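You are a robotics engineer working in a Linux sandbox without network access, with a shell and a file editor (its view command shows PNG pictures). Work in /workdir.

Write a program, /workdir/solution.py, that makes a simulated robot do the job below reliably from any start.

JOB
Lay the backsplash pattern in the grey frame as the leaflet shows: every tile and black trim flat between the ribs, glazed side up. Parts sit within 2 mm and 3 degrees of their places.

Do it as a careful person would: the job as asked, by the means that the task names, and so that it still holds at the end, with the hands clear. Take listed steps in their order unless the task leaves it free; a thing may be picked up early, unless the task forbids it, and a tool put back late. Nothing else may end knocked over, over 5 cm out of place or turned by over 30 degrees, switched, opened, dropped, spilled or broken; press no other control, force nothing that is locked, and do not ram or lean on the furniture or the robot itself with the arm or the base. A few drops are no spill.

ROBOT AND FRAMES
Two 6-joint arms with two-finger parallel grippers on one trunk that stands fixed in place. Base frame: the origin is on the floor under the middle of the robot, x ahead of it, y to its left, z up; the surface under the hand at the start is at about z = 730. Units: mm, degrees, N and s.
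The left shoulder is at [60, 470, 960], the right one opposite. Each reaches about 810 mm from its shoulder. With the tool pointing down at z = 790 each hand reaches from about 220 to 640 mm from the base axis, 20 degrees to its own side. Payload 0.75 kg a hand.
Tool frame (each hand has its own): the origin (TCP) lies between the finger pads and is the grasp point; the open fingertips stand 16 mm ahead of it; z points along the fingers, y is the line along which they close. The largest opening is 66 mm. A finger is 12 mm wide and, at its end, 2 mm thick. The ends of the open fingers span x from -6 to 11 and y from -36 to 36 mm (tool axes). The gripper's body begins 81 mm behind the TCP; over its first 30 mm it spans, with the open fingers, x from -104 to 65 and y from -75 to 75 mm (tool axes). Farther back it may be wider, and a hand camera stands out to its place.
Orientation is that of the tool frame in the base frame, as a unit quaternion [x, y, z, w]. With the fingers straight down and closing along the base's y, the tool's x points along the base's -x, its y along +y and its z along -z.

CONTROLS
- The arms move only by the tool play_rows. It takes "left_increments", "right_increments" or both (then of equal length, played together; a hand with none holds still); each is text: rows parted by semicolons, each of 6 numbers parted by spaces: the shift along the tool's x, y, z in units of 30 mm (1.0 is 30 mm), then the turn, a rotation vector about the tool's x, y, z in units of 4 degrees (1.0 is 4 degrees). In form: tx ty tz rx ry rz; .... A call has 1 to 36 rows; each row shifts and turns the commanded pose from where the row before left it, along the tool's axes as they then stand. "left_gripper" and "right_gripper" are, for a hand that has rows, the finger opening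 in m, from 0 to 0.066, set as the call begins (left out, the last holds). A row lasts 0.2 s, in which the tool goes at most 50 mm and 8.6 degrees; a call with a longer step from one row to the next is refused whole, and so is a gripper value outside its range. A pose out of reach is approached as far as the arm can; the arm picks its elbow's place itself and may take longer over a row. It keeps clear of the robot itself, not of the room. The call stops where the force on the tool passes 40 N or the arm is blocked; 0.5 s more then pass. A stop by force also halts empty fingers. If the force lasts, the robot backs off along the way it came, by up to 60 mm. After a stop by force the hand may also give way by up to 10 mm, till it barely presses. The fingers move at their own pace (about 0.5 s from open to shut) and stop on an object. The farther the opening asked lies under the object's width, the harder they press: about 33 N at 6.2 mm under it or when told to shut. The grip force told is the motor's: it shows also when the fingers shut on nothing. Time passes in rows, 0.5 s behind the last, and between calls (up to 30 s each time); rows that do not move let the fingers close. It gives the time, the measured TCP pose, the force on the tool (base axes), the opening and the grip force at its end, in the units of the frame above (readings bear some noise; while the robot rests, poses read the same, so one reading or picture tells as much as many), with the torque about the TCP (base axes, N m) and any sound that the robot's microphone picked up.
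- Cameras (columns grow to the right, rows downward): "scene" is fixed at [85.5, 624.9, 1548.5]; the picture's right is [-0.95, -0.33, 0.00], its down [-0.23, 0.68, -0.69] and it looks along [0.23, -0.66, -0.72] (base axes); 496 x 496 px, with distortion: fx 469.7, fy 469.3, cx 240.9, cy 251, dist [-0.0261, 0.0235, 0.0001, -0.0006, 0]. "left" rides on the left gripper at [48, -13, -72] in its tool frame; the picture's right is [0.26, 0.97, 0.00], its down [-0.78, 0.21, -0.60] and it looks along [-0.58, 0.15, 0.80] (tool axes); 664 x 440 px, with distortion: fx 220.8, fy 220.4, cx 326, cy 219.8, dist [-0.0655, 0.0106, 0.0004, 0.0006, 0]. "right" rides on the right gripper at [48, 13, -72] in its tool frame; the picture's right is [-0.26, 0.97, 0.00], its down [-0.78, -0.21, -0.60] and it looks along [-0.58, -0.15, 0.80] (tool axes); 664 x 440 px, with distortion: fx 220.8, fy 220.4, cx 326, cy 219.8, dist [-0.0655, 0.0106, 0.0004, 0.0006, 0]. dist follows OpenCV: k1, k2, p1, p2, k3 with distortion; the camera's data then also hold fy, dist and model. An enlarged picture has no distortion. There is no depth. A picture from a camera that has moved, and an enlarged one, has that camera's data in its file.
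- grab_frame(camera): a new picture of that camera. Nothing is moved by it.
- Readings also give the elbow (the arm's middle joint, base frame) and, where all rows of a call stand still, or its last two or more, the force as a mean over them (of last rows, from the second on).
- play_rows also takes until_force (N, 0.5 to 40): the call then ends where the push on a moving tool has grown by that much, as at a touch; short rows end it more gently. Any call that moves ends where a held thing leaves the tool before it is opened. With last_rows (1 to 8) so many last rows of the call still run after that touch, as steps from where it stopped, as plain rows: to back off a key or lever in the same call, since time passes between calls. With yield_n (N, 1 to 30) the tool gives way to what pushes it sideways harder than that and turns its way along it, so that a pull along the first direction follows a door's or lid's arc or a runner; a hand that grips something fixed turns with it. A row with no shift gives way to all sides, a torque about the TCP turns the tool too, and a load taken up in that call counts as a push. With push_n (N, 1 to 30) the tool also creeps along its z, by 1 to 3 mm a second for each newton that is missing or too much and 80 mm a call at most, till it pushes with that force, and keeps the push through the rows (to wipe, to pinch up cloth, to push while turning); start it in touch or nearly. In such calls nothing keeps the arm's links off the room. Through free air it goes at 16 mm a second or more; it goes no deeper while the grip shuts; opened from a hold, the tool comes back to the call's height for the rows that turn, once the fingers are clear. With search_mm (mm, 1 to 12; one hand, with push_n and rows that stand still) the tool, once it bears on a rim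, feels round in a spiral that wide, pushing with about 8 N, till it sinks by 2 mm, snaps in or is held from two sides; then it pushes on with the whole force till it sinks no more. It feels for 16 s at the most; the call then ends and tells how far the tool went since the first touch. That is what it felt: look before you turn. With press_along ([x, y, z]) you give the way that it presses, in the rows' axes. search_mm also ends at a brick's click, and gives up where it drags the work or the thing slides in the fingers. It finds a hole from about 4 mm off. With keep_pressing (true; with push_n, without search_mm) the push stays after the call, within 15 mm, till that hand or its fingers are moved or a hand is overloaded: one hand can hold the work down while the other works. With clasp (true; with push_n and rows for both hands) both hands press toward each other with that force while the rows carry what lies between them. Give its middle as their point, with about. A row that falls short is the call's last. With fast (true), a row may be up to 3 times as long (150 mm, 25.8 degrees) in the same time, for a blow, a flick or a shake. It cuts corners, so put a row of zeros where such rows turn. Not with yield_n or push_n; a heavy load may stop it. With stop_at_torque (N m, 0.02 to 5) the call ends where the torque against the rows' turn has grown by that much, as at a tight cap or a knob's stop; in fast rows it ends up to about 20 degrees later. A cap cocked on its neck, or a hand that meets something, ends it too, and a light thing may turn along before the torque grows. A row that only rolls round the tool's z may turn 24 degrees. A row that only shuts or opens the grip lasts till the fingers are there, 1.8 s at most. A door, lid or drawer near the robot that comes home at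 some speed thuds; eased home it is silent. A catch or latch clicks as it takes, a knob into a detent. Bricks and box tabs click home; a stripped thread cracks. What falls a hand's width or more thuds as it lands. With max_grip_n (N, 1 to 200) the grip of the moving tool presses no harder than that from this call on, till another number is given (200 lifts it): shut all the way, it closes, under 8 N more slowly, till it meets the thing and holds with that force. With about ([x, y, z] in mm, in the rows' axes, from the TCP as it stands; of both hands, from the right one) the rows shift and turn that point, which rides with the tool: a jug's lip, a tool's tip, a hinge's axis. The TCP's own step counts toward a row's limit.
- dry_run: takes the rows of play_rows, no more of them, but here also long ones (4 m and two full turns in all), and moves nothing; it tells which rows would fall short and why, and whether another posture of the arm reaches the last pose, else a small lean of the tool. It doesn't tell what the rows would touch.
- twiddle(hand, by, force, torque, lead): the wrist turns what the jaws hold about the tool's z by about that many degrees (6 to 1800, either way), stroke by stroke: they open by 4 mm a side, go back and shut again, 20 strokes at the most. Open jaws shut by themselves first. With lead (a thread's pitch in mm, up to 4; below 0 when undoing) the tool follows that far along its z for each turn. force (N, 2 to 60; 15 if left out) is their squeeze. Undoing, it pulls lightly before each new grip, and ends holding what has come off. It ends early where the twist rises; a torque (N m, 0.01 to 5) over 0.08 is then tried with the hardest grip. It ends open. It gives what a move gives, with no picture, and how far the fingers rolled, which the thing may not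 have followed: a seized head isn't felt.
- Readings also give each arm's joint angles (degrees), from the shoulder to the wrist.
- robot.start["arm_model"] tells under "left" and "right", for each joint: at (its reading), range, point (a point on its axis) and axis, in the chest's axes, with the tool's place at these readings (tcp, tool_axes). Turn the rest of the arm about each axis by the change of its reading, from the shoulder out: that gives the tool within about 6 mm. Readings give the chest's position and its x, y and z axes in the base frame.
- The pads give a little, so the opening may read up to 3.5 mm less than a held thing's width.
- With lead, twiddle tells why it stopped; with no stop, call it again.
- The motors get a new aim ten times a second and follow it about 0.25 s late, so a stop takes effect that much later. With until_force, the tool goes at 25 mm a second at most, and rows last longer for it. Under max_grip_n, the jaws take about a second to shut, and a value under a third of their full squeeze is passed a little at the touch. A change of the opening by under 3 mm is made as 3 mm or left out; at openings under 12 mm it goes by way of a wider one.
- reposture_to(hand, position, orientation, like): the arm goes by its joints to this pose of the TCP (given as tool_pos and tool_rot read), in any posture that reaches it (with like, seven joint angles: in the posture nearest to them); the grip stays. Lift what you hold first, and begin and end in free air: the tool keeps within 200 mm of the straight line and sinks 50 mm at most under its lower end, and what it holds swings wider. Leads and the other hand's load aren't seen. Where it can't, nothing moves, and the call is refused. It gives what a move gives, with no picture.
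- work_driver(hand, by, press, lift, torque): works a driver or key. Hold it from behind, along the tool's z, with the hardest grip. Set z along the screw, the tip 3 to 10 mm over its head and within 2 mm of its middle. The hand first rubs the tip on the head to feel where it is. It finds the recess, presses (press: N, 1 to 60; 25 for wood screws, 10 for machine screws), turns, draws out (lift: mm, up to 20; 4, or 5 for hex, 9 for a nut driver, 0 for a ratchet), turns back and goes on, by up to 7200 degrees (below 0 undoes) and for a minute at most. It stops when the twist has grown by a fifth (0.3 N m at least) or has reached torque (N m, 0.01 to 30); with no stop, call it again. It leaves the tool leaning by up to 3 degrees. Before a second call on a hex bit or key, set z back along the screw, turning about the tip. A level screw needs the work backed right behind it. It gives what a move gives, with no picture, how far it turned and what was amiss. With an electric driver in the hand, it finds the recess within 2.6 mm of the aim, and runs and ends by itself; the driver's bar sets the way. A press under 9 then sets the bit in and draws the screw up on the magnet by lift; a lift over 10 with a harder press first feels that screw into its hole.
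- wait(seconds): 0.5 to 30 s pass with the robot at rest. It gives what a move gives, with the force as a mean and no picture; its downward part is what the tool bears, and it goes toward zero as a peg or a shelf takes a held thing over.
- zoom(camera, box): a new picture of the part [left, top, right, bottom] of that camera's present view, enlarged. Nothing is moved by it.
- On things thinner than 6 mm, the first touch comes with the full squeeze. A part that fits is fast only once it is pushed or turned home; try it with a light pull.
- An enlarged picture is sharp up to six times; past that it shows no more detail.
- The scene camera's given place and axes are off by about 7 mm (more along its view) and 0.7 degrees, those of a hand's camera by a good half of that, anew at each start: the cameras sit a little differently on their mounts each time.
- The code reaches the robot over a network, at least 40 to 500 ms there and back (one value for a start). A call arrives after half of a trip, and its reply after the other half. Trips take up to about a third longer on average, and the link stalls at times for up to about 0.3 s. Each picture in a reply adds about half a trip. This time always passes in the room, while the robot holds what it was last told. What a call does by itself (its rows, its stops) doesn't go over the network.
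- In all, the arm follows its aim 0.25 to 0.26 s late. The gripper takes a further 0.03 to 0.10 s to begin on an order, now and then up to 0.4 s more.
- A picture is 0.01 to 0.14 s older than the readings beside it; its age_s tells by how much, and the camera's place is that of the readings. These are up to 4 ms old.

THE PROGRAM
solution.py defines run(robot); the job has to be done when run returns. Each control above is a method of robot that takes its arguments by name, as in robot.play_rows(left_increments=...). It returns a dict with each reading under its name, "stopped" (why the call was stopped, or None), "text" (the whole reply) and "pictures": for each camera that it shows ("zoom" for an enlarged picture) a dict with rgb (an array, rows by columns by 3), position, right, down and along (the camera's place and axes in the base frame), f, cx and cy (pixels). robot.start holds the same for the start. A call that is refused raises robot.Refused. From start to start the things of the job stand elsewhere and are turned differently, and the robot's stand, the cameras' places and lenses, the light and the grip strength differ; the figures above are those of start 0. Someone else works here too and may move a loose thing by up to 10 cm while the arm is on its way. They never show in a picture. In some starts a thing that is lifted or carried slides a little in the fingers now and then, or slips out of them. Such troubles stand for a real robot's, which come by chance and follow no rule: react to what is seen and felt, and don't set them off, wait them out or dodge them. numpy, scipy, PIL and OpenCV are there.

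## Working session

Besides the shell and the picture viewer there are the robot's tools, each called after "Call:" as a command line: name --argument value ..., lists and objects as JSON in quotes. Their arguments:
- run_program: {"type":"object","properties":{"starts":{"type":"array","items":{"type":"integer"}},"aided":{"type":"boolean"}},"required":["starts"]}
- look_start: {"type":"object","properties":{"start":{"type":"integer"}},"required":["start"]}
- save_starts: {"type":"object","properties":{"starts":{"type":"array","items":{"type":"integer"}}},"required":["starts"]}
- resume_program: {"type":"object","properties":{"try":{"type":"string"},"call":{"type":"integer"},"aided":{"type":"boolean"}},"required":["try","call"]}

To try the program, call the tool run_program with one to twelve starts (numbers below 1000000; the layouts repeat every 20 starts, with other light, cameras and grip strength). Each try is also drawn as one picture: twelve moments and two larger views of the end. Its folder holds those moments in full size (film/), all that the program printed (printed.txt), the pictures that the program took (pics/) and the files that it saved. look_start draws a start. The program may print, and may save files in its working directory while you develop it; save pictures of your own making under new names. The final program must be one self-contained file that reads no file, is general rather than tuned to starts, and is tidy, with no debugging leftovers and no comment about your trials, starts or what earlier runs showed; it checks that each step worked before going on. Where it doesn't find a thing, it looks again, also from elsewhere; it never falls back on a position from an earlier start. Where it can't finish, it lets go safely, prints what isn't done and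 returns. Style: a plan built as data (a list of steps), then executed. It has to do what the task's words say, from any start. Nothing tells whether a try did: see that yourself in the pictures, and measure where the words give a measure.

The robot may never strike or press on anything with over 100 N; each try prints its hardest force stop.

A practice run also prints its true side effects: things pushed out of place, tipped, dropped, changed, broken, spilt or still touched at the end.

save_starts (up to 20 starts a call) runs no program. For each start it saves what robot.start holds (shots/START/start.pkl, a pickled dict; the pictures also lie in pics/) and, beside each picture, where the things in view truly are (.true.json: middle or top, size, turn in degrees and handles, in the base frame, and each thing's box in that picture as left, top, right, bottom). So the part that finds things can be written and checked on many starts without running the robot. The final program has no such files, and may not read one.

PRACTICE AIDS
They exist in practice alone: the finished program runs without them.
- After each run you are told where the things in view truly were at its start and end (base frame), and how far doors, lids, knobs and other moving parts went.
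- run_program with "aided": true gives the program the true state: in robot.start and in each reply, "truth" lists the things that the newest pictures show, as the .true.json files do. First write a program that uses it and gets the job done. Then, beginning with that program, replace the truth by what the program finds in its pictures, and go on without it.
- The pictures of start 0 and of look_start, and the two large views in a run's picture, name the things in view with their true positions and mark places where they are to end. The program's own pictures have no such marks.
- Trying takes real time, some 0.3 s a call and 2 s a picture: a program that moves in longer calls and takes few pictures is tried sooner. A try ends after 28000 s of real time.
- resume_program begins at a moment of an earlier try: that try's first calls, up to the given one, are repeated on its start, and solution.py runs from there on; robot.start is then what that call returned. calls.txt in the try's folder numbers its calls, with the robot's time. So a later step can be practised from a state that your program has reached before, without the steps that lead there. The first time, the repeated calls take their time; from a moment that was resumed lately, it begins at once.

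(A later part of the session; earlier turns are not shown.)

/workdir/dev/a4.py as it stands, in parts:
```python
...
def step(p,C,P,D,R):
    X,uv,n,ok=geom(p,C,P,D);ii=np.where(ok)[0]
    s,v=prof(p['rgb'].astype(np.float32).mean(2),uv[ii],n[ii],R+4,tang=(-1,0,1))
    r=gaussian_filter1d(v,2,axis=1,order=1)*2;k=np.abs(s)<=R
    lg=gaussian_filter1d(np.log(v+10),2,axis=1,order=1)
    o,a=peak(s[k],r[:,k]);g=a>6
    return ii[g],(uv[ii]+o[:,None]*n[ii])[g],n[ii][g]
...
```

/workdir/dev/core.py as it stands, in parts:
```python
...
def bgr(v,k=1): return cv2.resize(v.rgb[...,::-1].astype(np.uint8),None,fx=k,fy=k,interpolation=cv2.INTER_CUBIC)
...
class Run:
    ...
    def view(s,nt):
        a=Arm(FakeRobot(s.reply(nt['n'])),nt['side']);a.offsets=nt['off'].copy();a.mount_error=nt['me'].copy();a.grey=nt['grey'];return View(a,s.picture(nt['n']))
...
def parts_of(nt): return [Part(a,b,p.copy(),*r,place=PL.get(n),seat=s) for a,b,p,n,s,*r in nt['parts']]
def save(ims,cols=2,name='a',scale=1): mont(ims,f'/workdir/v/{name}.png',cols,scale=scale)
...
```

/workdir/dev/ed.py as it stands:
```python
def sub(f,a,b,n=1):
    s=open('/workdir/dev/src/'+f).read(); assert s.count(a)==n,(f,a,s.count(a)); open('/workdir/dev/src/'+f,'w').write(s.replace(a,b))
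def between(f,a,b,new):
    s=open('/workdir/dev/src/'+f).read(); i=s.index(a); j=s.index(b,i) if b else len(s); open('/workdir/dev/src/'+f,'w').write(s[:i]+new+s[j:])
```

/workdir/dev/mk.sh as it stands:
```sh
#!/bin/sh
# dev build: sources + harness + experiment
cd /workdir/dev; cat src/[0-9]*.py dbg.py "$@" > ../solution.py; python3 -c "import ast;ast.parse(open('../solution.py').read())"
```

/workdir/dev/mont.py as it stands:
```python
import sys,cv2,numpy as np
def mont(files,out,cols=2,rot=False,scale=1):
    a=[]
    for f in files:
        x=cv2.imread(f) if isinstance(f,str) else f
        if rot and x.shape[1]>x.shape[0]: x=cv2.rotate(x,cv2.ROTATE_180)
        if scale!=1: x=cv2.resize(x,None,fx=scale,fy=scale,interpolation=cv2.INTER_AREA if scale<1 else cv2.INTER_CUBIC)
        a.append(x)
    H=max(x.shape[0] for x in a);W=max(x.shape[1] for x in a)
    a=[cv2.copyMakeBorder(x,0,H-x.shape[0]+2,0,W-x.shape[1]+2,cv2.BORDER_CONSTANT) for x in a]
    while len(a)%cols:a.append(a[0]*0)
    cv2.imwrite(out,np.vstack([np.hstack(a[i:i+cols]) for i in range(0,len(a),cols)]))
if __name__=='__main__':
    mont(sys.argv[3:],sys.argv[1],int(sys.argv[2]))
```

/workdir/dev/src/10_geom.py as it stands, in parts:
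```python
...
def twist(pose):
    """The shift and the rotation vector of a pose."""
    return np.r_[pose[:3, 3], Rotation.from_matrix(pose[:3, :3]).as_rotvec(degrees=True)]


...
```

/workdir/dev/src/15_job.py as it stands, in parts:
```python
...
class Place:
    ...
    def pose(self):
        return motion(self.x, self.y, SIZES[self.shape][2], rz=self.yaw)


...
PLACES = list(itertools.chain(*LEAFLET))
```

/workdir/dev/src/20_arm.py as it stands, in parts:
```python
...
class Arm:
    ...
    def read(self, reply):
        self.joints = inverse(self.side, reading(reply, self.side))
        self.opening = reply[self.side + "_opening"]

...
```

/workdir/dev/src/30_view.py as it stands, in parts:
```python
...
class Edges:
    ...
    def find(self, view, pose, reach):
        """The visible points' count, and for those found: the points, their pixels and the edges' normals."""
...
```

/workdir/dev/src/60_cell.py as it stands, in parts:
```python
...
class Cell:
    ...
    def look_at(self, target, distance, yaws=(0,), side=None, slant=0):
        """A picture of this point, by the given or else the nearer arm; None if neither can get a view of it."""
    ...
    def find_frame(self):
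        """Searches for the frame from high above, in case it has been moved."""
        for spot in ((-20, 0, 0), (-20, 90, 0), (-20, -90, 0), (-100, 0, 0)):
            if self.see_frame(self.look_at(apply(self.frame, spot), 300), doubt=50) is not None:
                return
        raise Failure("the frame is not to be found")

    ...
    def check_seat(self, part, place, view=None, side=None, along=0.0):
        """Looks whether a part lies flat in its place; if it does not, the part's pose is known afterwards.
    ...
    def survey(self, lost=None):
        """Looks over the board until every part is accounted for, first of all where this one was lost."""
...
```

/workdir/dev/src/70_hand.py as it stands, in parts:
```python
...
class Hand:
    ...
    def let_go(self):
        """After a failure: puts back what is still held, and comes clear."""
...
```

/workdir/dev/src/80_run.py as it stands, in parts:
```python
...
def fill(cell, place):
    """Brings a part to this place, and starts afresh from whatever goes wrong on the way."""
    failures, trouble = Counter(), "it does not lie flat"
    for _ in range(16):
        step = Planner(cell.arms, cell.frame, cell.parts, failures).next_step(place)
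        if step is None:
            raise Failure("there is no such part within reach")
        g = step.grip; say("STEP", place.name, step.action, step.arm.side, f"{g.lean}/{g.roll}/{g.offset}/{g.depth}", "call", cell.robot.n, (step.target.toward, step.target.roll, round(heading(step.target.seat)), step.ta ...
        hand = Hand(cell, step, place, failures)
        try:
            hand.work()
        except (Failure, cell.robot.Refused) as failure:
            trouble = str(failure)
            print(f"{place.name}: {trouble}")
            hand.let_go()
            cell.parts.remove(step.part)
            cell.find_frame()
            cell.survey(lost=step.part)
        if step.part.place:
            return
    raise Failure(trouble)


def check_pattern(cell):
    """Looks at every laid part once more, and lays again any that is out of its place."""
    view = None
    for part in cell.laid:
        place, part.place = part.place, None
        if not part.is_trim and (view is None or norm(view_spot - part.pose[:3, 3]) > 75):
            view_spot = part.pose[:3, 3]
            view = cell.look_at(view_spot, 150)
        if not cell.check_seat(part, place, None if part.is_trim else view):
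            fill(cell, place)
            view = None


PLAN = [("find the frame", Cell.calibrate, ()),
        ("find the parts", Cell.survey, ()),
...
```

```bash
cd /workdir/dev; python3 - <<'E'
from ed import *
sub('80_run.py','''            hand.let_go()
            cell.parts.remove(step.part)
            cell.find_frame()
            cell.survey(lost=step.part)
''','''            hand.let_go()
            cell.look_for(step.part)
''')
between('80_run.py','def check_pattern','PLAN = ','''def check_pattern(cell):
    """Looks at every laid part once more, and lays again any that is out of its place."""
    for place in PLACES:
        part = next(part for part in cell.parts if part.place == place)
        part.place = None
        try:
            cell.check_seat(part, place, None if part.is_trim else cell.look_at(part.pose[:3, 3], 140))
        except Failure:
            cell.look_for(part)
        if not part.place:
            fill(cell, place)


''')
s=open('src/60_cell.py').read()
s+='''
    def look_for(self, part):
        """Forgets where a part was, and finds the frame and the part anew."""
        self.parts.remove(part)
        self.find_frame()
        self.survey(lost=part)
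'''
open('src/60_cell.py','w').write(s)
E
cat > dig.py <<'E'
import sys,glob,re
for d in sorted(glob.glob(f'/workdir/runs/{int(sys.argv[1]):03d}_start{sys.argv[2] if len(sys.argv)>2 else "*"}')):
    L=open(d+'/printed.txt').read().split('\n');print('==',d.split('/')[-1],[l for l in L if l.startswith('calls')],[l for l in L if l.startswith('checkpoint')][-1:])
    out=[];place=None
    for l in L:
        l=re.sub(r'np.float\d+','',l)
        if l.startswith('   STEP'):
            m=re.match(r'   STEP (.*?) (lay|put_down|stand_up|shove) (\w+) (\S+) call (\d+)',l);name=m[1].replace(' tile at row ',' r').replace(', column ','c')
            if name!=place: out.append([name]);place=name
            out[-1].append(f'{m[2]}:{m[3][0]}@{m[5]}')
        elif l.startswith('   [stopped]'): out and out[-1].append('STOP!')
        elif l and not l.startswith(('   ','checkpoint','calls')): (out[-1] if out else print(l) or []).append('<'+l[l.find(':')+1:][:60].strip()+'>' if not l.startswith('Could') else '<<'+l[:100]+'>>')
    for o in out:
        acts=[a.split(':')[0] for a in o[1:]]
        normal=(['lay'],['put_down','lay']) if 'trim' not in o[0] else (['lay','shove'],['put_down','lay','shove'])
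        if acts not in normal: print('  ',' '.join(o))
E
./mk.sh
```

```text
(no output)
```

Call:
run_program --starts '[0,16,1,4,13,10]' --aided true

```text
start 0: the program ran to its end; ended at 730 s after 535 calls; force stops 0; side effects: none; picture: runs/022_start0/film.png
truly, at the start (base frame, mm): setting frame middle [405.0, -60.0, 750.0], turned -90.0 degrees; long tile middle [355.0, 179.0, 748.0], turned 3.0 degrees; long tile middle [355.0, 345.0, 748.0], turned -2.0 degrees; long tile middle [473.0, 262.0, 748.0], turned 0.0 degrees; long tile middle [237.0, 179.0, 748.0], turned 2.0 degrees; square tile middle [396.0, -371.0, 748.0], turned -119.0 degrees; long tile middle [355.0, 262.0, 748.0], turned 3.0 degrees; long tile middle [473.0, 179.0, 748.0], turned -2.0 degrees; long tile middle [237.0, 262.0, 748.0], turned 0.0 degrees; long tile middle [473.0, 345.0, 748.0], turned 2.0 degrees; square tile middle [315.0, -465.0, 748.0], turned -93.0 degrees; square tile middle [235.0, -385.0, 748.0], turned -87.0 degrees; square tile middle [395.0, -465.0, 748.0], turned -92.0 degrees; square tile middle [485.0, -373.0, 748.0], turned 118.0 degrees; square tile middle [235.0, -465.0, 748.0], turned -88.0 degrees; square tile middle [475.0, -465.0, 748.0], turned -93.0 degrees
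truly, at the end (base frame, mm): setting frame middle [405.0, -60.0, 750.0], turned -90.0 degrees; long tile middle [333.0, -12.0, 760.0], turned -90.0 degrees; long tile middle [357.0, -84.0, 760.0], turned 180.0 degrees; long tile middle [357.0, 60.0, 760.0], turned 0.0 degrees; long tile middle [237.0, 179.0, 748.0], turned 2.0 degrees; square tile middle [460.0, -413.0, 748.0], turned -116.0 degrees; long tile middle [429.0, -108.0, 760.0], turned -90.0 degrees; long tile middle [405.0, -36.0, 760.0], turned 1.0 degrees; long tile middle [237.0, 262.0, 748.0], turned 0.0 degrees; long tile middle [429.0, 36.0, 760.0], turned -90.0 degrees; square tile middle [381.0, 12.0, 760.0], turned 0.0 degrees; square tile middle [477.0, -180.0, 760.0], turned 0.0 degrees; square tile middle [477.0, 12.0, 760.0], turned -90.0 degrees; square tile middle [477.0, 60.0, 760.0], turned 180.0 degrees; square tile middle [477.0, -84.0, 760.0], turned 0.0 degrees; square tile middle [477.0, -132.0, 760.0], turned 0.0 degrees
ed [-0.25 -0.26  0.1   0.1   0.23  0.09]
   frame right 1379 1442 moved [-0.03  0.45 -0.31  0.08  0.   -0.  ]
   frame right 1184 1238 moved [-0.18  0.21 -0.12 -0.03  0.04  0.01]
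   frame right 1109 1169 moved [0.26 0.18 0.14 0.01 0.12 0.08]
   frame right 1218 1271 moved [ 0.02  0.11 -0.08  0.07  0.14  0.02]
   frame left 1306 1449 moved [0.05 0.18 0.65 0.01 0.1  0.15]
   locate square [(np.float32(2.0), 0, 0, 0)] [ 0.  0.  0. -0. -0.  0.]
   frame left 1148 1231 moved [-0.19 -0.07 -0.15 -0.04  0.19  0.05]
   locate square [(np.float32(2.0), 0, 0, 0)] [ 0.  0.  0.  0. -0.  0.]
   frame left 937 998 moved [ 1.14 -0.64 -0.4   0.13 -0.12  0.09]
   frame left 1050 1164 moved [-1.12  0.22 -0.38  0.23  0.01  0.02]
   locate square [(np.float32(2.0), 0, 0, 0)] [ 0.  0.  0.  0. -0. -0.]
   frame left 806 889 moved [-0.08 -0.07 -0.42  0.12  0.11  0.03]
   locate square [(np.float32(1.98), 0, 0, 0)] [ 0.  0. -0. -0.  0. -0.]
   frame left 877 1000 moved [ 0.31 -0.32  0.06 -0.1   0.1   0.05]
   frame left 948 1032 moved [-0.33  0.32 -0.12  0.25  0.01  0.02]
   locate square [(np.float32(2.0), 0, 0, 0)] [ 0.  0.  0.  0. -0.  0.]
   frame left 689 787 moved [-0.76  0.45 -0.05  0.15  0.05 -0.02]
   locate square [(np.float32(2.0), 0, 0, 0)] [ 0.  0.  0. -0.  0.  0.]
   frame left 507 580 moved [-0.11  0.12 -0.29  0.09  0.08  0.02]
   locate square [(np.float32(2.0), 0, 0, 0)] [0. 0. 0. 0. 0. 0.]
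   frame left 596 655 moved [-0.44  0.38  0.03  0.08  0.08 -0.  ]
   locate square [(np.float32(1.99), 0, 0, 0)] [ 0.  0.  0. -0. -0.  0.]
   frame left 615 731 moved [ 0.15 -0.44  0.16  0.07 -0.02  0.04]
   frame left 496 578 moved [-0.17  0.19  0.15  0.05  0.06  0.04]
   locate square [(np.float32(2.0), 0, 0, 0)] [ 0.  0.  0.  0. -0.  0.]
   frame left 223 295 moved [-0.5  -0.14  0.12  0.06 -0.04 -0.02]
   locate square [(np.float32(2.0), 0, 0, 0)] [0. 0. 0. 0. 0. 0.]
   frame left 206 257 moved [ 0.04  0.12 -0.07  0.04  0.03  0.02]
   locate square [(np.float32(2.0), 0, 0, 0)] [ 0.  0.  0.  0. -0.  0.]
   frame left 355 425 moved [-0.09 -0.34  0.35  0.01 -0.01 -0.03]
   survey missing {('yellow', 'square'): 1} 19
Could not lay the yellow square tile at row 3, column 5: there is no such part within reach. Not done: lay the yellow square tile at row 3, column 5, lay the green long tile at row 2, column 6, lay the white long tile at row 4, column 5, lay the far trim, lay the left trim, lay the right trim, lay the near trim, check the pattern.
calls 535 real s 809 robot s 730.4

start 16: the program ran to its end; ended at 1138 s after 817 calls; force stops 0; side effects: none; picture: runs/022_start16/film.png
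truly, at the start (base frame, mm): setting frame middle [455.0, 40.0, 750.0], turned -90.0 degrees; long tile middle [405.0, 279.0, 748.0], turned 3.0 degrees; long tile middle [405.0, 445.0, 748.0], turned -2.0 degrees; long tile middle [523.0, 362.0, 748.0], turned 0.0 degrees; long tile middle [287.0, 279.0, 748.0], turned 2.0 degrees; square tile middle [445.0, -285.0, 748.0], turned -93.0 degrees; long tile middle [405.0, 362.0, 748.0], turned 3.0 degrees; long tile middle [530.0, 289.0, 748.0], turned 171.0 degrees; long tile middle [287.0, 362.0, 748.0], turned 0.0 degrees; long tile middle [523.0, 445.0, 748.0], turned 2.0 degrees; square tile middle [365.0, -365.0, 748.0], turned -93.0 degrees; square tile middle [285.0, -285.0, 748.0], turned -87.0 degrees; square tile middle [445.0, -365.0, 748.0], turned -92.0 degrees; square tile middle [525.0, -285.0, 748.0], turned -90.0 degrees; square tile middle [285.0, -365.0, 748.0], turned -88.0 degrees; square tile middle [525.0, -365.0, 748.0], turned -93.0 degrees
truly, at the end (base frame, mm): setting frame middle [455.0, 40.0, 750.0], turned -90.0 degrees; long tile middle [383.0, 87.0, 760.0], turned -90.0 degrees; long tile middle [408.0, 15.0, 760.0], turned 0.0 degrees; long tile middle [407.0, 159.0, 760.0], turned 0.0 degrees; long tile middle [383.0, -56.0, 760.0], turned -90.0 degrees; square tile middle [431.0, 111.0, 760.0], turned 0.0 degrees; long tile middle [479.0, -8.0, 760.0], turned -90.0 degrees; long tile middle [455.0, 64.0, 760.0], turned 180.0 degrees; long tile middle [455.0, -80.0, 760.0], turned -180.0 degrees; long tile middle [479.0, 136.0, 760.0], turned -90.0 degrees; square tile middle [431.0, -32.0, 760.0], turned 0.0 degrees; square tile middle [527.0, 16.0, 760.0], turned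 -90.0 degrees; square tile middle [527.0, 112.0, 760.0], turned -90.0 degrees; square tile middle [527.0, 64.0, 760.0], turned -90.0 degrees; square tile middle [527.0, -80.0, 760.0], turned -90.0 degrees; square tile middle [527.0, -32.0, 760.0], turned -90.0 degrees
 right 918 974 moved [-0.05 -0.22  0.13 -0.11  0.05  0.05]
   locate short trim [(np.float32(2.97), 144, 146, 0)] [-0.18  0.33 -0.03  0.02 -0.21 -0.07]
   SEAT right trim [11.19  0.85  5.41] [-11.14   0.73   2.63   0.01   1.68  -0.08] [0.54 0.54 0.37 0.17 0.2  0.22] 
   STEP right trim shove right 20/0/-106.5/11.0 call 785 15.388473904557543
   frame right 339 347 moved [-0.2   0.28  0.32  0.02 -0.05  0.04]
   grasp miss [ 0.64 -2.07  0.53  0.26 -0.02 -0.11]
   shoved [ 3.48  0.1  -0.54] [-0.44 -0.73 -0.02 -0.6  -0.49  0.46]
   frame right 1039 1053 moved [ 0.04 -0.11  0.18 -0.08 -0.02  0.01]
   locate short trim [(np.float32(2.87), 129, 149, 0)] [-7.04 -0.16  0.83 -0.    0.24  0.08]
   frame right 939 993 moved [ 0.15 -0.35  0.3  -0.09  0.07  0.03]
   locate short trim [(np.float32(2.78), 111, 142, 0)] [-0.5   0.21 -0.51  0.   -0.16 -0.04]
   SEAT right trim [7.55 0.11 0.43] [-7.54  0.05  0.29  0.    0.09  0.04] [0.76 0.71 0.47 0.17 0.22 0.23] 
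   STEP right trim shove right 20/0/-106.5/11.0 call 795 11.792278572880718
   frame right 321 325 moved [-0.21 -0.06 -0.11 -0.03 -0.02  0.03]
   grasp miss [-0.5  -0.47  0.86 -0.24  0.06  0.03]
   shoved [ 4.03 -0.48  0.77] [-0.52 -0.74 -0.23  0.11 -0.41 -0.12]
   frame right 1015 1040 moved [ 0.13 -0.31  0.08 -0.07 -0.01 -0.  ]
   locate short trim [(np.float32(2.88), 129, 147, 0)] [-6.56 -0.23  0.97 -0.    0.27  0.09]
   frame right 941 995 moved [-0.12 -0.24  0.03 -0.09  0.09  0.02]
   locate short trim [(np.float32(2.77), 110, 142, 0)] [-0.65  0.28 -0.66  0.   -0.19 -0.06]
   SEAT right trim [7.22 0.09 0.41] [-7.22  0.04  0.28  0.    0.08  0.03] [0.78 0.72 0.48 0.17 0.23 0.24] 
   STEP right trim shove right 20/0/-106.5/11.0 call 805 11.46776999924765
   frame right 337 345 moved [-0.48  0.34 -0.17  0.01 -0.07  0.04]
   grasp miss [-0.91  0.41  0.8  -0.09  0.05  0.26]
   shoved [ 3.45  3.22 -0.45] [-0.63 -0.89  0.11 -0.71 -0.68  0.16]
   frame right 1033 1054 moved [ 0.06  0.05  0.25 -0.07 -0.03 -0.  ]
   locate short trim [(np.float32(2.85), 129, 152, 0)] [-6.5  -0.2   0.95  0.    0.42  0.15]
   frame right 939 991 moved [ 0.29 -0.36 -0.01 -0.08  0.05  0.  ]
   locate short trim [(np.float32(2.75), 110, 141, 0)] [-0.79  0.28 -0.7   0.   -0.32 -0.11]
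   SEAT right trim [7.31 0.14 0.41] [-7.3   0.08  0.25  0.01  0.1   0.04] [0.8  0.71 0.47 0.17 0.22 0.23] 
Could not lay the right trim: it does not lie flat. Not done: lay the right trim, lay the near trim, check the pattern.
calls 817 real s 1268 robot s 1137.8

start 1: the program ran to its end; ended at 1177 s after 855 calls; force stops 0; side effects: none; picture: runs/022_start1/film.png
truly, at the start (base frame, mm): setting frame middle [505.0, -10.0, 750.0], turned -90.0 degrees; long tile middle [455.0, 229.0, 748.0], turned 3.0 degrees; long tile middle [436.0, 404.0, 748.0], turned -75.0 degrees; long tile middle [573.0, 312.0, 748.0], turned 0.0 degrees; long tile middle [337.0, 229.0, 748.0], turned 2.0 degrees; square tile middle [495.0, -335.0, 748.0], turned -93.0 degrees; long tile middle [455.0, 312.0, 748.0], turned 3.0 degrees; long tile middle [573.0, 229.0, 748.0], turned -2.0 degrees; long tile middle [337.0, 312.0, 748.0], turned 0.0 degrees; long tile middle [573.0, 395.0, 748.0], turned 2.0 degrees; square tile middle [415.0, -415.0, 748.0], turned -93.0 degrees; square tile middle [335.0, -335.0, 748.0], turned -87.0 degrees; square tile middle [495.0, -415.0, 748.0], turned -92.0 degrees; square tile middle [575.0, -335.0, 748.0], turned -90.0 degrees; square tile middle [323.0, -420.0, 748.0], turned -116.0 degrees; square tile middle [575.0, -415.0, 748.0], turned -93.0 degrees
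truly, at the end (base frame, mm): setting frame middle [504.0, -9.0, 750.0], turned -90.0 degrees; long tile middle [432.0, 40.0, 760.0], turned -90.0 degrees; long tile middle [505.0, -128.0, 760.0], turned 180.0 degrees; long tile middle [456.0, 111.0, 760.0], turned 1.0 degrees; long tile middle [432.0, -105.0, 760.0], turned -90.0 degrees; square tile middle [480.0, 63.0, 760.0], turned 0.0 degrees; long tile middle [528.0, -57.0, 760.0], turned -90.0 degrees; long tile middle [504.0, 15.0, 760.0], turned 0.0 degrees; long tile middle [456.0, -32.0, 760.0], turned 0.0 degrees; long tile middle [528.0, 88.0, 760.0], turned -90.0 degrees; square tile middle [480.0, -81.0, 760.0], turned -90.0 degrees; square tile middle [576.0, -33.0, 760.0], turned -90.0 degrees; square tile middle [576.0, 63.0, 760.0], turned -90.0 degrees; square tile middle [576.0, 15.0, 760.0], turned -90.0 degrees; square tile middle [576.0, -129.0, 760.0], turned -90.0 degrees; square tile middle [576.0, -81.0, 760.0], turned -90.0 degrees
2.14 1.76 0.44] TRUE [0. 0. 0.] yaw 0 tilt 0 frame [504.0, -9.0] -90.0
   frame right 322 322 moved [-0.24  0.15 -0.27 -0.05  0.   -0.04]
   locate long [(np.float32(3.0), 132, 132, 0)] [-0.12 -0.1  -0.04 -0.06 -0.1   0.05]
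   SEAT green long tile at row 2, column 6 [0.19 0.32 0.14] [-0.09  0.11 -0.03 -0.06 -0.1  -0.26] [0.44 0.43 0.5  1.6  0.84 0.21] TRUE [1. 1. 0.] yaw 0 tilt 0 frame [504.0, -9.0] -90.0
   frame right 526 526 moved [-0.07 -0.02  0.15  0.    0.04 -0.03]
   locate long [(np.float32(2.87), 115, 132, 0)] [-1.51  0.42 -0.29 -0.93  0.36 -0.09]
   SEAT white long tile at row 4, column 5 [0.48 0.7  0.95] [-0.26  0.26 -0.3  -0.93  0.35  0.54] [0.55 0.44 0.49 1.14 1.22 0.4 ] TRUE [0. 0. 0.] yaw 0 tilt 0 frame [504.0, -9.0] -90.0
   frame right 362 362 moved [ 0.23 -0.14  0.35  0.   -0.04 -0.01]
   locate long trim [(np.float32(3.0), 228, 228, 0)] [ 1.49  0.54  0.33 -0.    0.59 -0.42]
   frame right 319 319 moved [ 0.18 -0.13  0.55  0.01  0.04  0.04]
   locate long trim [(np.float32(3.0), 227, 228, 0)] [-2.02 -0.87 -0.41 -0.01 -0.65  0.5 ]
   SEAT far trim [0.75 1.24 0.23] [-0.71 -0.45 -0.06 -0.01 -0.06  0.28] [0.82 0.56 0.37 0.17 0.18 0.26] 
   frame left 914 938 moved [-0.29  0.3  -0.26  0.16  0.02 -0.11]
   locate short trim [(np.float32(3.0), 112, 112, 0)] [ 0.    0.32 -0.1  -0.    0.21 -0.06]
   frame left 871 937 moved [ 0.72  0.65 -0.12  0.16 -0.17 -0.02]
   locate short trim [(np.float32(2.69), 100, 100, 0)] [ 0.    0.31  0.61 -0.   -0.2   0.09]
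   SEAT left trim [0.77 0.78 0.5 ] [ 0.74 -0.35  0.49 -0.    0.01  0.26] [3.05 0.73 0.46 0.17 0.24 0.26] 
   frame right 975 997 moved [-0.44 -0.26 -0.22 -0.2  -0.    0.  ]
   locate short trim [(np.float32(3.0), 113, 113, 0)] [ 0.   -0.36  0.04  0.    0.33  0.12]
   frame right 883 933 moved [-0.29 -0.18  0.15 -0.14 -0.11 -0.12]
   locate short trim [(np.float32(3.0), 100, 100, 0)] [ 0.   -0.22  0.42  0.   -0.28 -0.11]
   SEAT right trim [0.55 0.34 0.53] [ 0.53  0.09  0.46  0.    0.05 -0.15] [3.05 0.72 0.47 0.17 0.24 0.25] 
   frame right 887 887 moved [-0.24  0.22 -0.34  0.    0.13 -0.01]
   locate long trim [(np.float32(2.95), 228, 239, 0)] [-0.22  0.3   0.    0.01 -0.08  0.02]
   frame right 880 890 moved [-0.13 -0.15 -0.31 -0.02  0.07  0.02]
   locate long trim [(np.float32(3.0), 221, 221, 0)] [ 0.12 -0.29  0.13 -0.    0.07 -0.03]
   SEAT near trim [0.27 0.73 0.15] [ 0.27 -0.67  0.12  0.   -0.01  0.02] [0.76 0.46 0.35 0.17 0.21 0.22] 
checkpoint 22 call 853
calls 855 real s 1374 robot s 1177.4

start 4: the program ran to its end; ended at 1574 s after 1001 calls; force stops 0; side effects: none; picture: runs/022_start4/film.png
truly, at the start (base frame, mm): setting frame middle [555.0, 90.0, 750.0], turned -90.0 degrees; long tile middle [505.0, 329.0, 748.0], turned 3.0 degrees; long tile middle [505.0, 495.0, 748.0], turned -2.0 degrees; long tile middle [635.0, 408.0, 748.0], turned -167.0 degrees; long tile middle [387.0, 329.0, 748.0], turned 2.0 degrees; square tile middle [551.0, -255.0, 748.0], turned -5.0 degrees; long tile middle [505.0, 412.0, 748.0], turned 3.0 degrees; long tile middle [623.0, 329.0, 748.0], turned -2.0 degrees; long tile middle [387.0, 412.0, 748.0], turned 0.0 degrees; long tile middle [623.0, 495.0, 748.0], turned 2.0 degrees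; square tile middle [465.0, -315.0, 748.0], turned -93.0 degrees; square tile middle [393.0, -247.0, 748.0], turned 46.0 degrees; square tile middle [539.0, -323.0, 748.0], turned -6.0 degrees; square tile middle [625.0, -235.0, 748.0], turned -90.0 degrees; square tile middle [385.0, -315.0, 748.0], turned -88.0 degrees; square tile middle [625.0, -315.0, 748.0], turned -93.0 degrees
truly, at the end (base frame, mm): setting frame middle [555.0, 90.0, 750.0], turned -90.0 degrees; long tile middle [579.0, 186.0, 760.0], turned -90.0 degrees; long tile middle [555.0, -29.0, 760.0], turned 180.0 degrees; long tile middle [507.0, 66.0, 760.0], turned 179.0 degrees; long tile middle [483.0, -5.0, 760.0], turned -90.0 degrees; square tile middle [531.0, 19.0, 760.0], turned 90.0 degrees; long tile middle [483.0, 138.0, 760.0], turned -90.0 degrees; long tile middle [555.0, 114.0, 760.0], turned 0.0 degrees; long tile middle [507.0, 211.0, 760.0], turned 0.0 degrees; long tile middle [579.0, 42.0, 760.0], turned -90.0 degrees; square tile middle [531.0, 162.0, 760.0], turned 0.0 degrees; square tile middle [627.0, 211.0, 760.0], turned -180.0 degrees; square tile middle [627.0, 162.0, 760.0], turned 0.0 degrees; square tile middle [627.0, -29.0, 760.0], turned -90.0 degrees; square tile middle [627.0, 114.0, 760.0], turned -90.0 degrees; square tile middle [627.0, 18.0, 760.0], turned 0.0 degrees
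lue square tile at row 1, column 1 [0.62 0.23 0.13] [-0.58  0.18 -0.05  0.05  0.13  0.11] [1.37 0.57 1.65 1.71 2.7  0.91] TRUE [0. 1. 0.] yaw 0 tilt 0 frame [555.0, 90.0] -90.0
   frame left 322 322 moved [ 0.2   0.68  0.28 -0.02  0.05 -0.06]
   locate square [(np.float32(3.0), 84, 84, 0)] [-1.03 -0.22  0.54 -2.26 -0.18 -0.23]
   SEAT white square tile at row 1, column 2 [0.11 0.5  1.49] [ 0.09 -0.47  0.53 -2.26 -0.18 -0.04] [0.44 0.6  0.7  0.73 1.26 0.62] TRUE [0. 0. 0.] yaw 0 tilt 0 frame [555.0, 90.0] -90.0
   frame left 481 481 moved [ 0.55  0.43  0.52 -0.07  0.08 -0.07]
   locate square [(np.float32(3.0), 44, 44, 0)] [ 0.3  -0.72  0.1   0.05 -0.14  0.13]
   SEAT blue square tile at row 1, column 3 [0.33 1.26 0.19] [ 0.32 -1.25  0.11  0.05 -0.14 -0.03] [0.53 1.32 1.31 2.64 1.43 0.88] TRUE [0. 0. 0.] yaw 0 tilt 0 frame [555.0, 90.0] -90.0
   frame left 425 425 moved [ 0.48  0.07  0.31 -0.1  -0.02 -0.07]
   locate square [(np.float32(3.0), 63, 63, 0)] [ 0.63 -1.03  0.44 -0.51 -0.07 -0.19]
   SEAT blue square tile at row 1, column 4 [0.25 1.45 0.67] [ 0.25 -1.45  0.44 -0.51 -0.07 -0.01] [0.44 1.2  0.68 1.88 1.24 0.65] TRUE [ 0. 48.  0.] yaw 0 tilt 0 frame [555.0, 90.0] -90.0
   frame left 398 399 moved [ 0.43  0.21  0.38 -0.1   0.12  0.02]
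   locate square [(np.float32(2.95), 63, 63, 0)] [-0.17 -0.37  0.32 -0.02  0.19 -0.06]
   SEAT white square tile at row 1, column 5 [1.43 0.76 0.4 ] [-1.42 -0.74  0.32 -0.02  0.19 -0.04] [1.38 0.44 0.62 1.09 1.64 0.69] TRUE [0. 0. 0.] yaw 0 tilt 0 frame [555.0, 90.0] -90.0
   frame right 329 332 moved [ 0.46 -0.07  0.   -0.16 -0.08  0.02]
   locate square [(np.float32(2.98), 42, 42, 0)] [ 0.16  0.82  0.27  0.07 -0.07 -0.56]
   SEAT blue square tile at row 1, column 6 [1.44 1.43 0.32] [-1.1   1.09  0.26  0.07 -0.07 -0.85] [1.71 0.46 1.43 1.25 2.71 0.82] TRUE [0. 1. 0.] yaw 0 tilt 0 frame [555.0, 90.0] -90.0
   frame right 202 230 moved [ 0.2   0.41 -0.53 -0.09 -0.04  0.04]
   locate square [(np.float32(3.0), 42, 42, 0)] [ 0.16  0.19  0.24  0.09 -0.3  -0.4 ]
   frame right 177 180 moved [ 0.44  0.23 -0.31 -0.07 -0.08  0.02]
   locate square [(np.float32(2.95), 42, 42, 0)] [ 0.18 -0.02  0.1  -0.12  0.77  0.08]
   SEAT blue square tile at row 1, column 6 [1.19 0.65 0.53] [-0.95  0.41  0.34 -0.02  0.47 -0.61] [1.61 0.55 0.91 0.78 1.97 0.74] TRUE [0. 1. 0.] yaw 0 tilt 0 frame [555.0, 90.0] -90.0
Could not check the pattern: there is no such part within reach. Not done: check the pattern.
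calls 1001 real s 1740 robot s 1574.1

start 13: the program ran to its end; ended at 1611 s after 920 calls; force stops 0; side effects: none; picture: runs/022_start13/film.png
truly, at the start (base frame, mm): setting frame middle [555.0, 40.0, 750.0], turned -90.0 degrees; long tile middle [505.0, 279.0, 748.0], turned 3.0 degrees; long tile middle [505.0, 445.0, 748.0], turned -2.0 degrees; long tile middle [623.0, 362.0, 748.0], turned 0.0 degrees; long tile middle [387.0, 279.0, 748.0], turned 2.0 degrees; square tile middle [545.0, -285.0, 748.0], turned -93.0 degrees; long tile middle [505.0, 362.0, 748.0], turned 3.0 degrees; long tile middle [623.0, 279.0, 748.0], turned -2.0 degrees; long tile middle [387.0, 362.0, 748.0], turned 0.0 degrees; long tile middle [605.0, 452.0, 748.0], turned -71.0 degrees; square tile middle [464.0, -378.0, 748.0], turned -155.0 degrees; square tile middle [385.0, -285.0, 748.0], turned -87.0 degrees; square tile middle [545.0, -365.0, 748.0], turned -92.0 degrees; square tile middle [625.0, -285.0, 748.0], turned -90.0 degrees; square tile middle [385.0, -365.0, 748.0], turned -88.0 degrees; square tile middle [614.0, -383.0, 748.0], turned -72.0 degrees
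truly, at the end (base frame, mm): setting frame middle [555.0, 41.0, 750.0], turned -90.0 degrees; long tile middle [579.0, 136.0, 760.0], turned -90.0 degrees; long tile middle [555.0, 65.0, 760.0], turned 0.0 degrees; long tile middle [507.0, 17.0, 760.0], turned 0.0 degrees; long tile middle [579.0, -8.0, 760.0], turned -90.0 degrees; square tile middle [531.0, -31.0, 760.0], turned -90.0 degrees; long tile middle [483.0, 89.0, 760.0], turned -90.0 degrees; long tile middle [583.0, 244.0, 748.0], turned -1.0 degrees; long tile middle [507.0, 160.0, 760.0], turned 0.0 degrees; long tile middle [605.0, 452.0, 748.0], turned -71.0 degrees; square tile middle [531.0, 113.0, 760.0], turned 0.0 degrees; square tile middle [627.0, 161.0, 760.0], turned 0.0 degrees; square tile middle [627.0, 113.0, 760.0], turned -89.0 degrees; square tile middle [627.0, -79.0, 760.0], turned -90.0 degrees; square tile middle [626.0, 65.0, 760.0], turned -90.0 degrees; square tile middle [627.0, -31.0, 760.0], turned -89.0 degrees
3, column 4 [0.23 0.05 0.24] [-0.21 -0.01  0.01 -0.12 -0.22 -0.05] [0.47 0.42 0.44 0.72 0.32 0.24] TRUE [0. 0. 0.] yaw 0 tilt 0 frame [555.0, 41.0] -90.0
checkpoint 14 call 889
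   STEP yellow square tile at row 3, column 5 lay right 22/0/0/5.0 call 889 (array([ 1, -1]), 13, 0, np.float64(3.5))
   part 84 84 moved [ 1.34 -0.74 -0.67  0.16 -0.68  0.45] 247.0
   part 84 84 moved [-0.03 -0.26 -0.26  0.09 -0.3  -0.08] 276.0
   grasp miss [ 0.98  1.1  -0.87 -0.12  0.32  0.02]
   held 63 63 moved [ 1.91  0.39  0.67  0.3  -0.53  0.05] 44.1
   held 63 63 moved [ 0.01  0.04 -0.02 -0.    0.12 -0.03] 44.1
   frame right 540 540 moved [ 0.7  -0.89 -0.22  0.14 -0.1   0.04]
   gap above [4.88 2.84 8.26]
   held 64 64 moved [-0.    0.02 -0.   -0.26 -0.15 -0.08] 44.1
   frame right 486 488 moved [-0.05 -0.19 -0.17  0.1  -0.03  0.01]
   gap landed [3.41 3.12 1.47] [ 0.25 -0.31  0.03] [ 0.2  -0.15 -2.   -0.69  0.36  0.74]
   gap [2.34 1.94 0.59] aimed [0.41 0.12 0.8 ] [ 0.25 -0.07  0.01] [-0.06 -0.19 -2.07  0.07  0.49  0.05]
   gap [1.05 1.49 1.02] aimed [-0.66 -0.7   0.8 ] [ 0.37 -0.2   0.05] [-0.07 -0.1  -2.23  0.09  0.73  0.02]
   gap [0.75 1.39 1.02] aimed [-0.7 -0.7  0.8] [ 0.37 -0.2   0.05] [-0.04 -0.13 -2.17  0.07  0.7   0.06]
   gap [0.45 1.49 0.52] aimed [-1.5 -1.5  0.8] [ 0.37 -0.2   0.05] [-0.14 -0.24 -2.04  0.12  0.68 -0.07]
   gap [ 2.06 -0.1   0.32] aimed [-0.2 -2.3  0.8] [0.09 0.28 0.17] [-0.03 -2.31 -0.42 -0.2  -0.12  0.5 ]
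   gap [0.17 1.17 2.36] aimed [-0.7 -0.3  0.8] [ 0.17  0.03 -0.12] [ 0.04 -0.32 -1.41 -0.48 -0.19  0.45]
   gap [0.56 0.66 0.86] aimed [-0.2 -0.7  0.8] [ 0.17  0.03 -0.13] [ 0.05 -2.32 -0.35 -0.47 -0.28  0.11]
   held 63 63 moved [-0.15  0.05  0.13  0.17  0.22  0.11] 44.1
   frame right 477 482 moved [-0.25 -0.05 -0.21  0.04 -0.02 -0.02]
   gap seated [0.43 0.72 0.94]
   frame right 658 659 moved [ 0.18  0.03  0.17  0.02 -0.2   0.07]
   locate square [(np.float32(3.0), 84, 84, 0)] [-0.47 -0.06  1.06  0.24  0.36 -0.08]
   SEAT yellow square tile at row 3, column 5 [0.47 0.07 1.28] [-0.44 -0.04  1.04  0.24  0.36 -0.08] [0.49 0.43 0.62 1.32 0.79 0.51] TRUE [0. 0. 0.] yaw 0 tilt 0 frame [555.0, 41.0] -90.0
checkpoint 15 call 918
Could not lay the green long tile at row 2, column 6: there is no such part within reach. Not done: lay the green long tile at row 2, column 6, lay the white long tile at row 4, column 5, lay the far trim, lay the left trim, lay the right trim, lay the near trim, check the pattern.
calls 920 real s 1587 robot s 1610.6

start 10: the program ran to its end; ended at 1128 s after 785 calls; force stops 0; side effects: none; picture: runs/022_start10/film.png
truly, at the start (base frame, mm): setting frame middle [412.0, 82.0, 750.0], turned -85.0 degrees; long tile middle [355.0, 329.0, 748.0], turned 3.0 degrees; long tile middle [355.0, 495.0, 748.0], turned -2.0 degrees; long tile middle [473.0, 412.0, 748.0], turned 0.0 degrees; long tile middle [237.0, 329.0, 748.0], turned 2.0 degrees; square tile middle [395.0, -235.0, 748.0], turned -93.0 degrees; long tile middle [355.0, 412.0, 748.0], turned 3.0 degrees; long tile middle [473.0, 329.0, 748.0], turned -2.0 degrees; long tile middle [237.0, 412.0, 748.0], turned 0.0 degrees; long tile middle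 [468.0, 514.0, 748.0], turned 125.0 degrees; square tile middle [315.0, -315.0, 748.0], turned -93.0 degrees; square tile middle [235.0, -235.0, 748.0], turned -87.0 degrees; square tile middle [395.0, -315.0, 748.0], turned -92.0 degrees; square tile middle [475.0, -235.0, 748.0], turned -90.0 degrees; square tile middle [231.0, -327.0, 748.0], turned 109.0 degrees; square tile middle [475.0, -315.0, 748.0], turned -93.0 degrees
truly, at the end (base frame, mm): setting frame middle [412.0, 82.0, 750.0], turned -85.0 degrees; long tile middle [337.0, 124.0, 760.0], turned -85.0 degrees; long tile middle [366.0, 54.0, 760.0], turned 5.0 degrees; long tile middle [355.0, 197.0, 760.0], turned 5.0 degrees; long tile middle [440.0, 36.0, 760.0], turned -85.0 degrees; square tile middle [383.0, 151.0, 760.0], turned 5.0 degrees; long tile middle [428.0, 179.0, 760.0], turned -85.0 degrees; long tile middle [410.0, 106.0, 760.0], turned 5.0 degrees; long tile middle [422.0, -38.0, 760.0], turned -175.0 degrees; long tile middle [348.0, -20.0, 760.0], turned 95.0 degrees; square tile middle [395.0, 8.0, 760.0], turned -86.0 degrees; square tile middle [486.0, 64.0, 760.0], turned 95.0 degrees; square tile middle [478.0, 159.0, 760.0], turned -85.0 degrees; square tile middle [482.0, 112.0, 760.0], turned -85.0 degrees; square tile middle [494.0, -32.0, 760.0], turned 95.0 degrees; square tile middle [490.0, 16.0, 760.0], turned -85.0 degrees
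[0.57 0.47 0.97 1.58 1.87 0.36] TRUE [-0.5  -0.41  0.  ] yaw 0 tilt 0 frame [412.0, 82.0] -85.0
   frame right 451 451 moved [ 0.11 -0.44 -0.17  0.05  0.15  0.07]
   locate long [(np.float32(2.09), 70, 132, 0)] [-1.22  0.26 -0.99  1.25 -1.63 -0.6 ]
   frame right 469 469 moved [ 0.15 -0.41 -0.01  0.07  0.12 -0.01]
   locate long [(np.float32(2.81), 78, 80, 0)] [-0.28  0.25 -0.01  0.35 -0.1   0.04]
   frame right 630 634 moved [ 0.13 -0.23  0.39  0.11  0.13 -0.  ]
   locate long [(np.float32(2.99), 82, 83, 0)] [ 0.01 -0.09  0.1   0.13 -0.05 -0.07]
   SEAT white long tile at row 4, column 5 [0.35 0.23 0.47] [-0.31 -0.15  0.16  0.48 -0.15 -0.1 ] [0.49 0.64 0.4  1.13 0.58 0.49] TRUE [-0.03  0.65  0.  ] yaw 0 tilt 0 frame [412.0, 82.0] -85.0
   frame left 384 384 moved [-0.05 -0.37  0.62 -0.01 -0.02  0.01]
   locate long trim [(np.float32(3.0), 228, 228, 0)] [-0.71 -0.56  0.36 -0.   -0.34 -0.11]
   frame left 283 283 moved [ 0.11  0.64  0.63  0.06  0.   -0.05]
   locate long trim [(np.float32(3.0), 228, 228, 0)] [ 0.76  0.26 -0.15  0.01  0.28  0.07]
   SEAT far trim [0.8  0.29 0.32] [ 0.8  -0.25  0.17  0.01 -0.06 -0.01] [0.71 0.52 0.36 0.17 0.16 0.2 ] 
   frame left 1052 1061 moved [-0.47 -0.14 -0.03  0.11  0.15 -0.05]
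   locate short trim [(np.float32(2.99), 112, 113, 0)] [ 0.    0.38 -0.05 -0.    0.07 -0.  ]
   frame left 901 956 moved [ 0.03 -0.06  0.34  0.07  0.14 -0.01]
   locate short trim [(np.float32(3.0), 102, 102, 0)] [ 0.    0.19  0.42 -0.   -0.05  0.01]
   SEAT left trim [0.26 0.43 0.32] [ 0.23 -0.09  0.28 -0.    0.02  0.21] [3.05 0.71 0.48 0.17 0.23 0.23] 
   frame right 1047 1069 moved [-0.35 -0.06 -0.3  -0.19 -0.01  0.06]
   locate short trim [(np.float32(3.0), 112, 112, 0)] [ 0.   -0.44  0.09  0.    0.26  0.14]
   frame right 913 961 moved [ 0.   -0.03  0.01 -0.17 -0.06  0.06]
   locate short trim [(np.float32(2.92), 102, 102, 0)] [ 0.   -0.18  0.36  0.   -0.27 -0.1 ]
   SEAT right trim [0.61 0.43 0.46] [ 0.58  0.12  0.45  0.01 -0.01 -0.19] [3.05 0.71 0.47 0.17 0.24 0.24] 
   frame left 812 812 moved [ 0.03 -0.31 -0.36  0.07 -0.03 -0.03]
   locate long trim [(np.float32(2.97), 233, 239, 0)] [-0.77  0.08  0.44 -0.01 -0.42 -0.08]
   frame left 399 400 moved [ 0.05 -0.15  0.41  0.1  -0.07  0.08]
   locate long trim [(np.float32(2.8), 191, 191, 0)] [ 0.64 -0.1  -0.13 -0.03  0.4   0.1 ]
   SEAT near trim [0.16 0.45 0.33] [-0.15 -0.24  0.28 -0.04 -0.02 -0.08] [0.67 0.51 0.37 0.17 0.13 0.14] 
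checkpoint 22 call 783
calls 785 real s 1241 robot s 1127.6
```

```bash
cd /workdir/dev; python3 dig.py 22
```

```text
== 022_start0 ['calls 535 real s 809 robot s 730.4'] ['checkpoint 14 call 381']
   white long r2c1 lay:l@210 STOP! <the left arm stopped on its way: stopped in row 10 (left ha> lay:l@233
   yellow square r3c5 lay:r@381 <the part is no longer where it was seen> <<Could not lay the yellow square tile at row 3, column 5: there is no such part within reach. Not don>>
== 022_start1 ['calls 855 real s 1374 robot s 1177.4'] ['checkpoint 22 call 853']
   white long r4c2 lay:l@325 <the part is no longer where it was seen> lay:l@340
   green long r3c4 lay:l@420 shove:r@490
== 022_start10 ['calls 785 real s 1241 robot s 1127.6'] ['checkpoint 22 call 783']
   right trim lay:r@618 shove:r@647 shove:r@657
== 022_start13 ['calls 920 real s 1587 robot s 1610.6'] ['checkpoint 15 call 918']
   blue square r1c3 put_down:r@135 lay:l@150 STOP! <the left arm stopped on its way: stopped in row 1 (left han> lay:l@175
   green long r3c4 lay:l@437 STOP! <the left arm stopped: stopped in row 1 (left hand): the hel> lay:l@458 STOP! <the left arm stopped on its way: stopped in row 7 (left han> put_down:l@481 <the fingers did not come down beside the part> put_down:l@507 <the fingers did not get hold of the part> lay:l@679 <the frame is no longer where it was seen> lay:l@853
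   yellow square r3c5 lay:r@889 <<Could not lay the green long tile at row 2, column 6: there is no such part within reach. Not done: >>
== 022_start16 ['calls 817 real s 1268 robot s 1137.8'] ['checkpoint 19 call 588']
   right trim lay:r@588 shove:r@617 shove:r@629 shove:r@639 lay:r@649 shove:r@677 shove:r@687 shove:r@697 lay:r@707 shove:r@733 shove:r@743 shove:r@753 lay:r@763 shove:r@785 shove:r@795 shove:r@805 <<Could not lay the right trim: it does not lie flat. Not done: lay the right trim, lay the near trim,>>
== 022_start4 ['calls 1001 real s 1740 robot s 1574.1'] ['checkpoint 21 call 982']
   right trim lay:r@776 shove:r@803 shove:r@813 shove:r@823 lay:r@833 shove:r@859 shove:r@869 shove:r@879 lay:r@891 shove:r@923 shove:r@933
   near trim lay:l@947 shove:l@972 <<Could not check the pattern: there is no such part within reach. Not done: check the pattern.>>
```

```bash
cd /workdir/dev; grep -n "yellow square tile at row 3, column 5 lay" -A32 ../runs/022_start0/printed.txt | cut -c1-150; python3 - <<'E'
from core import *
r=Run(22,0)
ns=[n for n in r.notes if n['n']>380][:8];print([(n['n'],n['tag']) for n in ns])
for p in parts_of(ns[0]):
    if not p.place: print(p.kind,twist(p.pose))
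save([bgr(r.view(n),1) for n in ns[:6]],2)
E
```

```text
372:   STEP yellow square tile at row 3, column 5 lay right 0/0/0/5.0 call 381 (array([1, 1]), 13, 90, np.float64(3.5))
373-   part 84 84 moved [14.24  2.36 -2.47 -0.05  0.14 -0.08] 216.0
374-   part 0 84 moved [ 0.  0. -0.  0.  0.  0.] 0.0
375-yellow square tile at row 3, column 5: the part is no longer where it was seen
376-   frame right 1435 1465 moved [-0.06 -1.    0.7  -0.07  0.11 -0.13]
377-   frame right 371 394 moved [-1.9  -0.62 -1.18  0.01  0.1  -0.04]
378-   locate square [(np.float32(3.0), 84, 84, 0)] [-1.05  0.03 -0.23  0.01 -0.02  0.68]
379-   frame right 639 658 moved [-0.11 -0.28 -0.3  -0.13 -0.04 -0.07]
380-   locate square [(np.float32(3.0), 84, 84, 0)] [-0.95  0.22  0.01  0.   -0.    0.75]
381-   frame right 533 544 moved [-0.18 -0.42  0.12 -0.07  0.04 -0.07]
382-   locate square [(np.float32(3.0), 84, 84, 0)] [-0.69 -0.   -0.01 -0.   -0.01 -0.12]
383-   frame right 618 654 moved [ 0.01  0.45 -0.35 -0.09 -0.04 -0.07]
384-   locate square [(np.float32(3.0), 84, 84, 0)] [-1.28  0.03  0.07 -0.    0.02  0.52]
385-   frame right 451 531 moved [-0.06 -0.3   0.06 -0.02  0.09  0.01]
386-   locate square [(np.float32(3.0), 84, 84, 0)] [-0.4  -0.55 -0.06  0.   -0.    0.65]
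387-   frame right 845 935 moved [0.02 0.44 0.65 0.16 0.   0.02]
388-   locate square [(np.float32(2.99), 84, 84, 0)] [-1.49  0.85 -0.02  0.    0.   -2.28]
389-   frame right 390 420 moved [-0.11  0.61 -0.38 -0.05 -0.13  0.08]
390-   locate square [(np.float32(2.99), 84, 84, 0)] [-1.89 -0.16  0.02 -0.01 -0.01 -0.65]
391-   frame right 286 322 moved [-0.58 -0.27 -0.5  -0.11  0.07 -0.13]
392-   frame right 912 1022 moved [ 0.23  0.05  0.59  0.15 -0.02 -0.03]
393-   frame right 200 238 moved [-0.07 -0.89 -0.62  0.08  0.1  -0.09]
394-   locate square [(np.float32(3.0), 84, 84, 0)] [ 0.28 -0.25 -0.08  0.01 -0.01 -0.89]
395-   frame right 762 879 moved [ 0.29  0.08  0.49  0.05 -0.01 -0.01]
396-   locate square [(np.float32(3.0), 84, 84, 0)] [-0.72  0.73 -0.06 -0.01 -0.    0.01]
397-   frame right 230 243 moved [ 0.1   0.26 -0.25 -0.07  0.03  0.08]
398-   locate square [(np.float32(2.99), 84, 84, 0)] [-2.18 -0.24  0.04  0.   -0.01  0.69]
399-   frame right 110 121 moved [-0.17  0.5   0.39 -0.04 -0.02  0.01]
400-   frame right 422 497 moved [0.23 0.3  0.47 0.11 0.09 0.02]
401-   locate square [(np.float32(3.0), 84, 84, 0)] [-2.42  0.38 -0.04 -0.   -0.02 -0.02]
402-   frame right 1077 1172 moved [-0.12 -0.25  0.66  0.06  0.08 -0.08]
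403-   frame right 1049 1120 moved [-0.26 -0.44  0.42 -0.1   0.05 -0.04]
404-   locate square [(np.float32(3.0), 84, 84, 0)] [-1.31  1.17 -0.09 -0.01 -0.01  0.72]
[(381, 'laid'), (383, 'pick'), (385, 'pick'), (390, 'at'), (392, 'at'), (394, 'at'), (396, 'at'), (398, 'at')]
('green', 'long') [364.99 -85.85 763.72   0.     0.     0.13]
('green', 'long') [241.25 257.87 754.02  -0.     0.     0.56]
('white', 'long') [242.29 174.82 754.05  -0.01  -0.     2.69]
('black', 'long trim') [251.9  -63.84 761.33  -0.04   0.03  90.48]
('black', 'long trim') [208.13 -64.35 761.24  -0.04   0.04  90.49]
('yellow', 'square') [ 396.49 -373.6   753.93    0.01    0.01   61.92]
('black', 'short trim') [ 399.16 -319.34  761.83   -0.      0.03    0.49]
('black', 'short trim') [ 398.99 -273.2   761.85   -0.      0.03    0.49]
```

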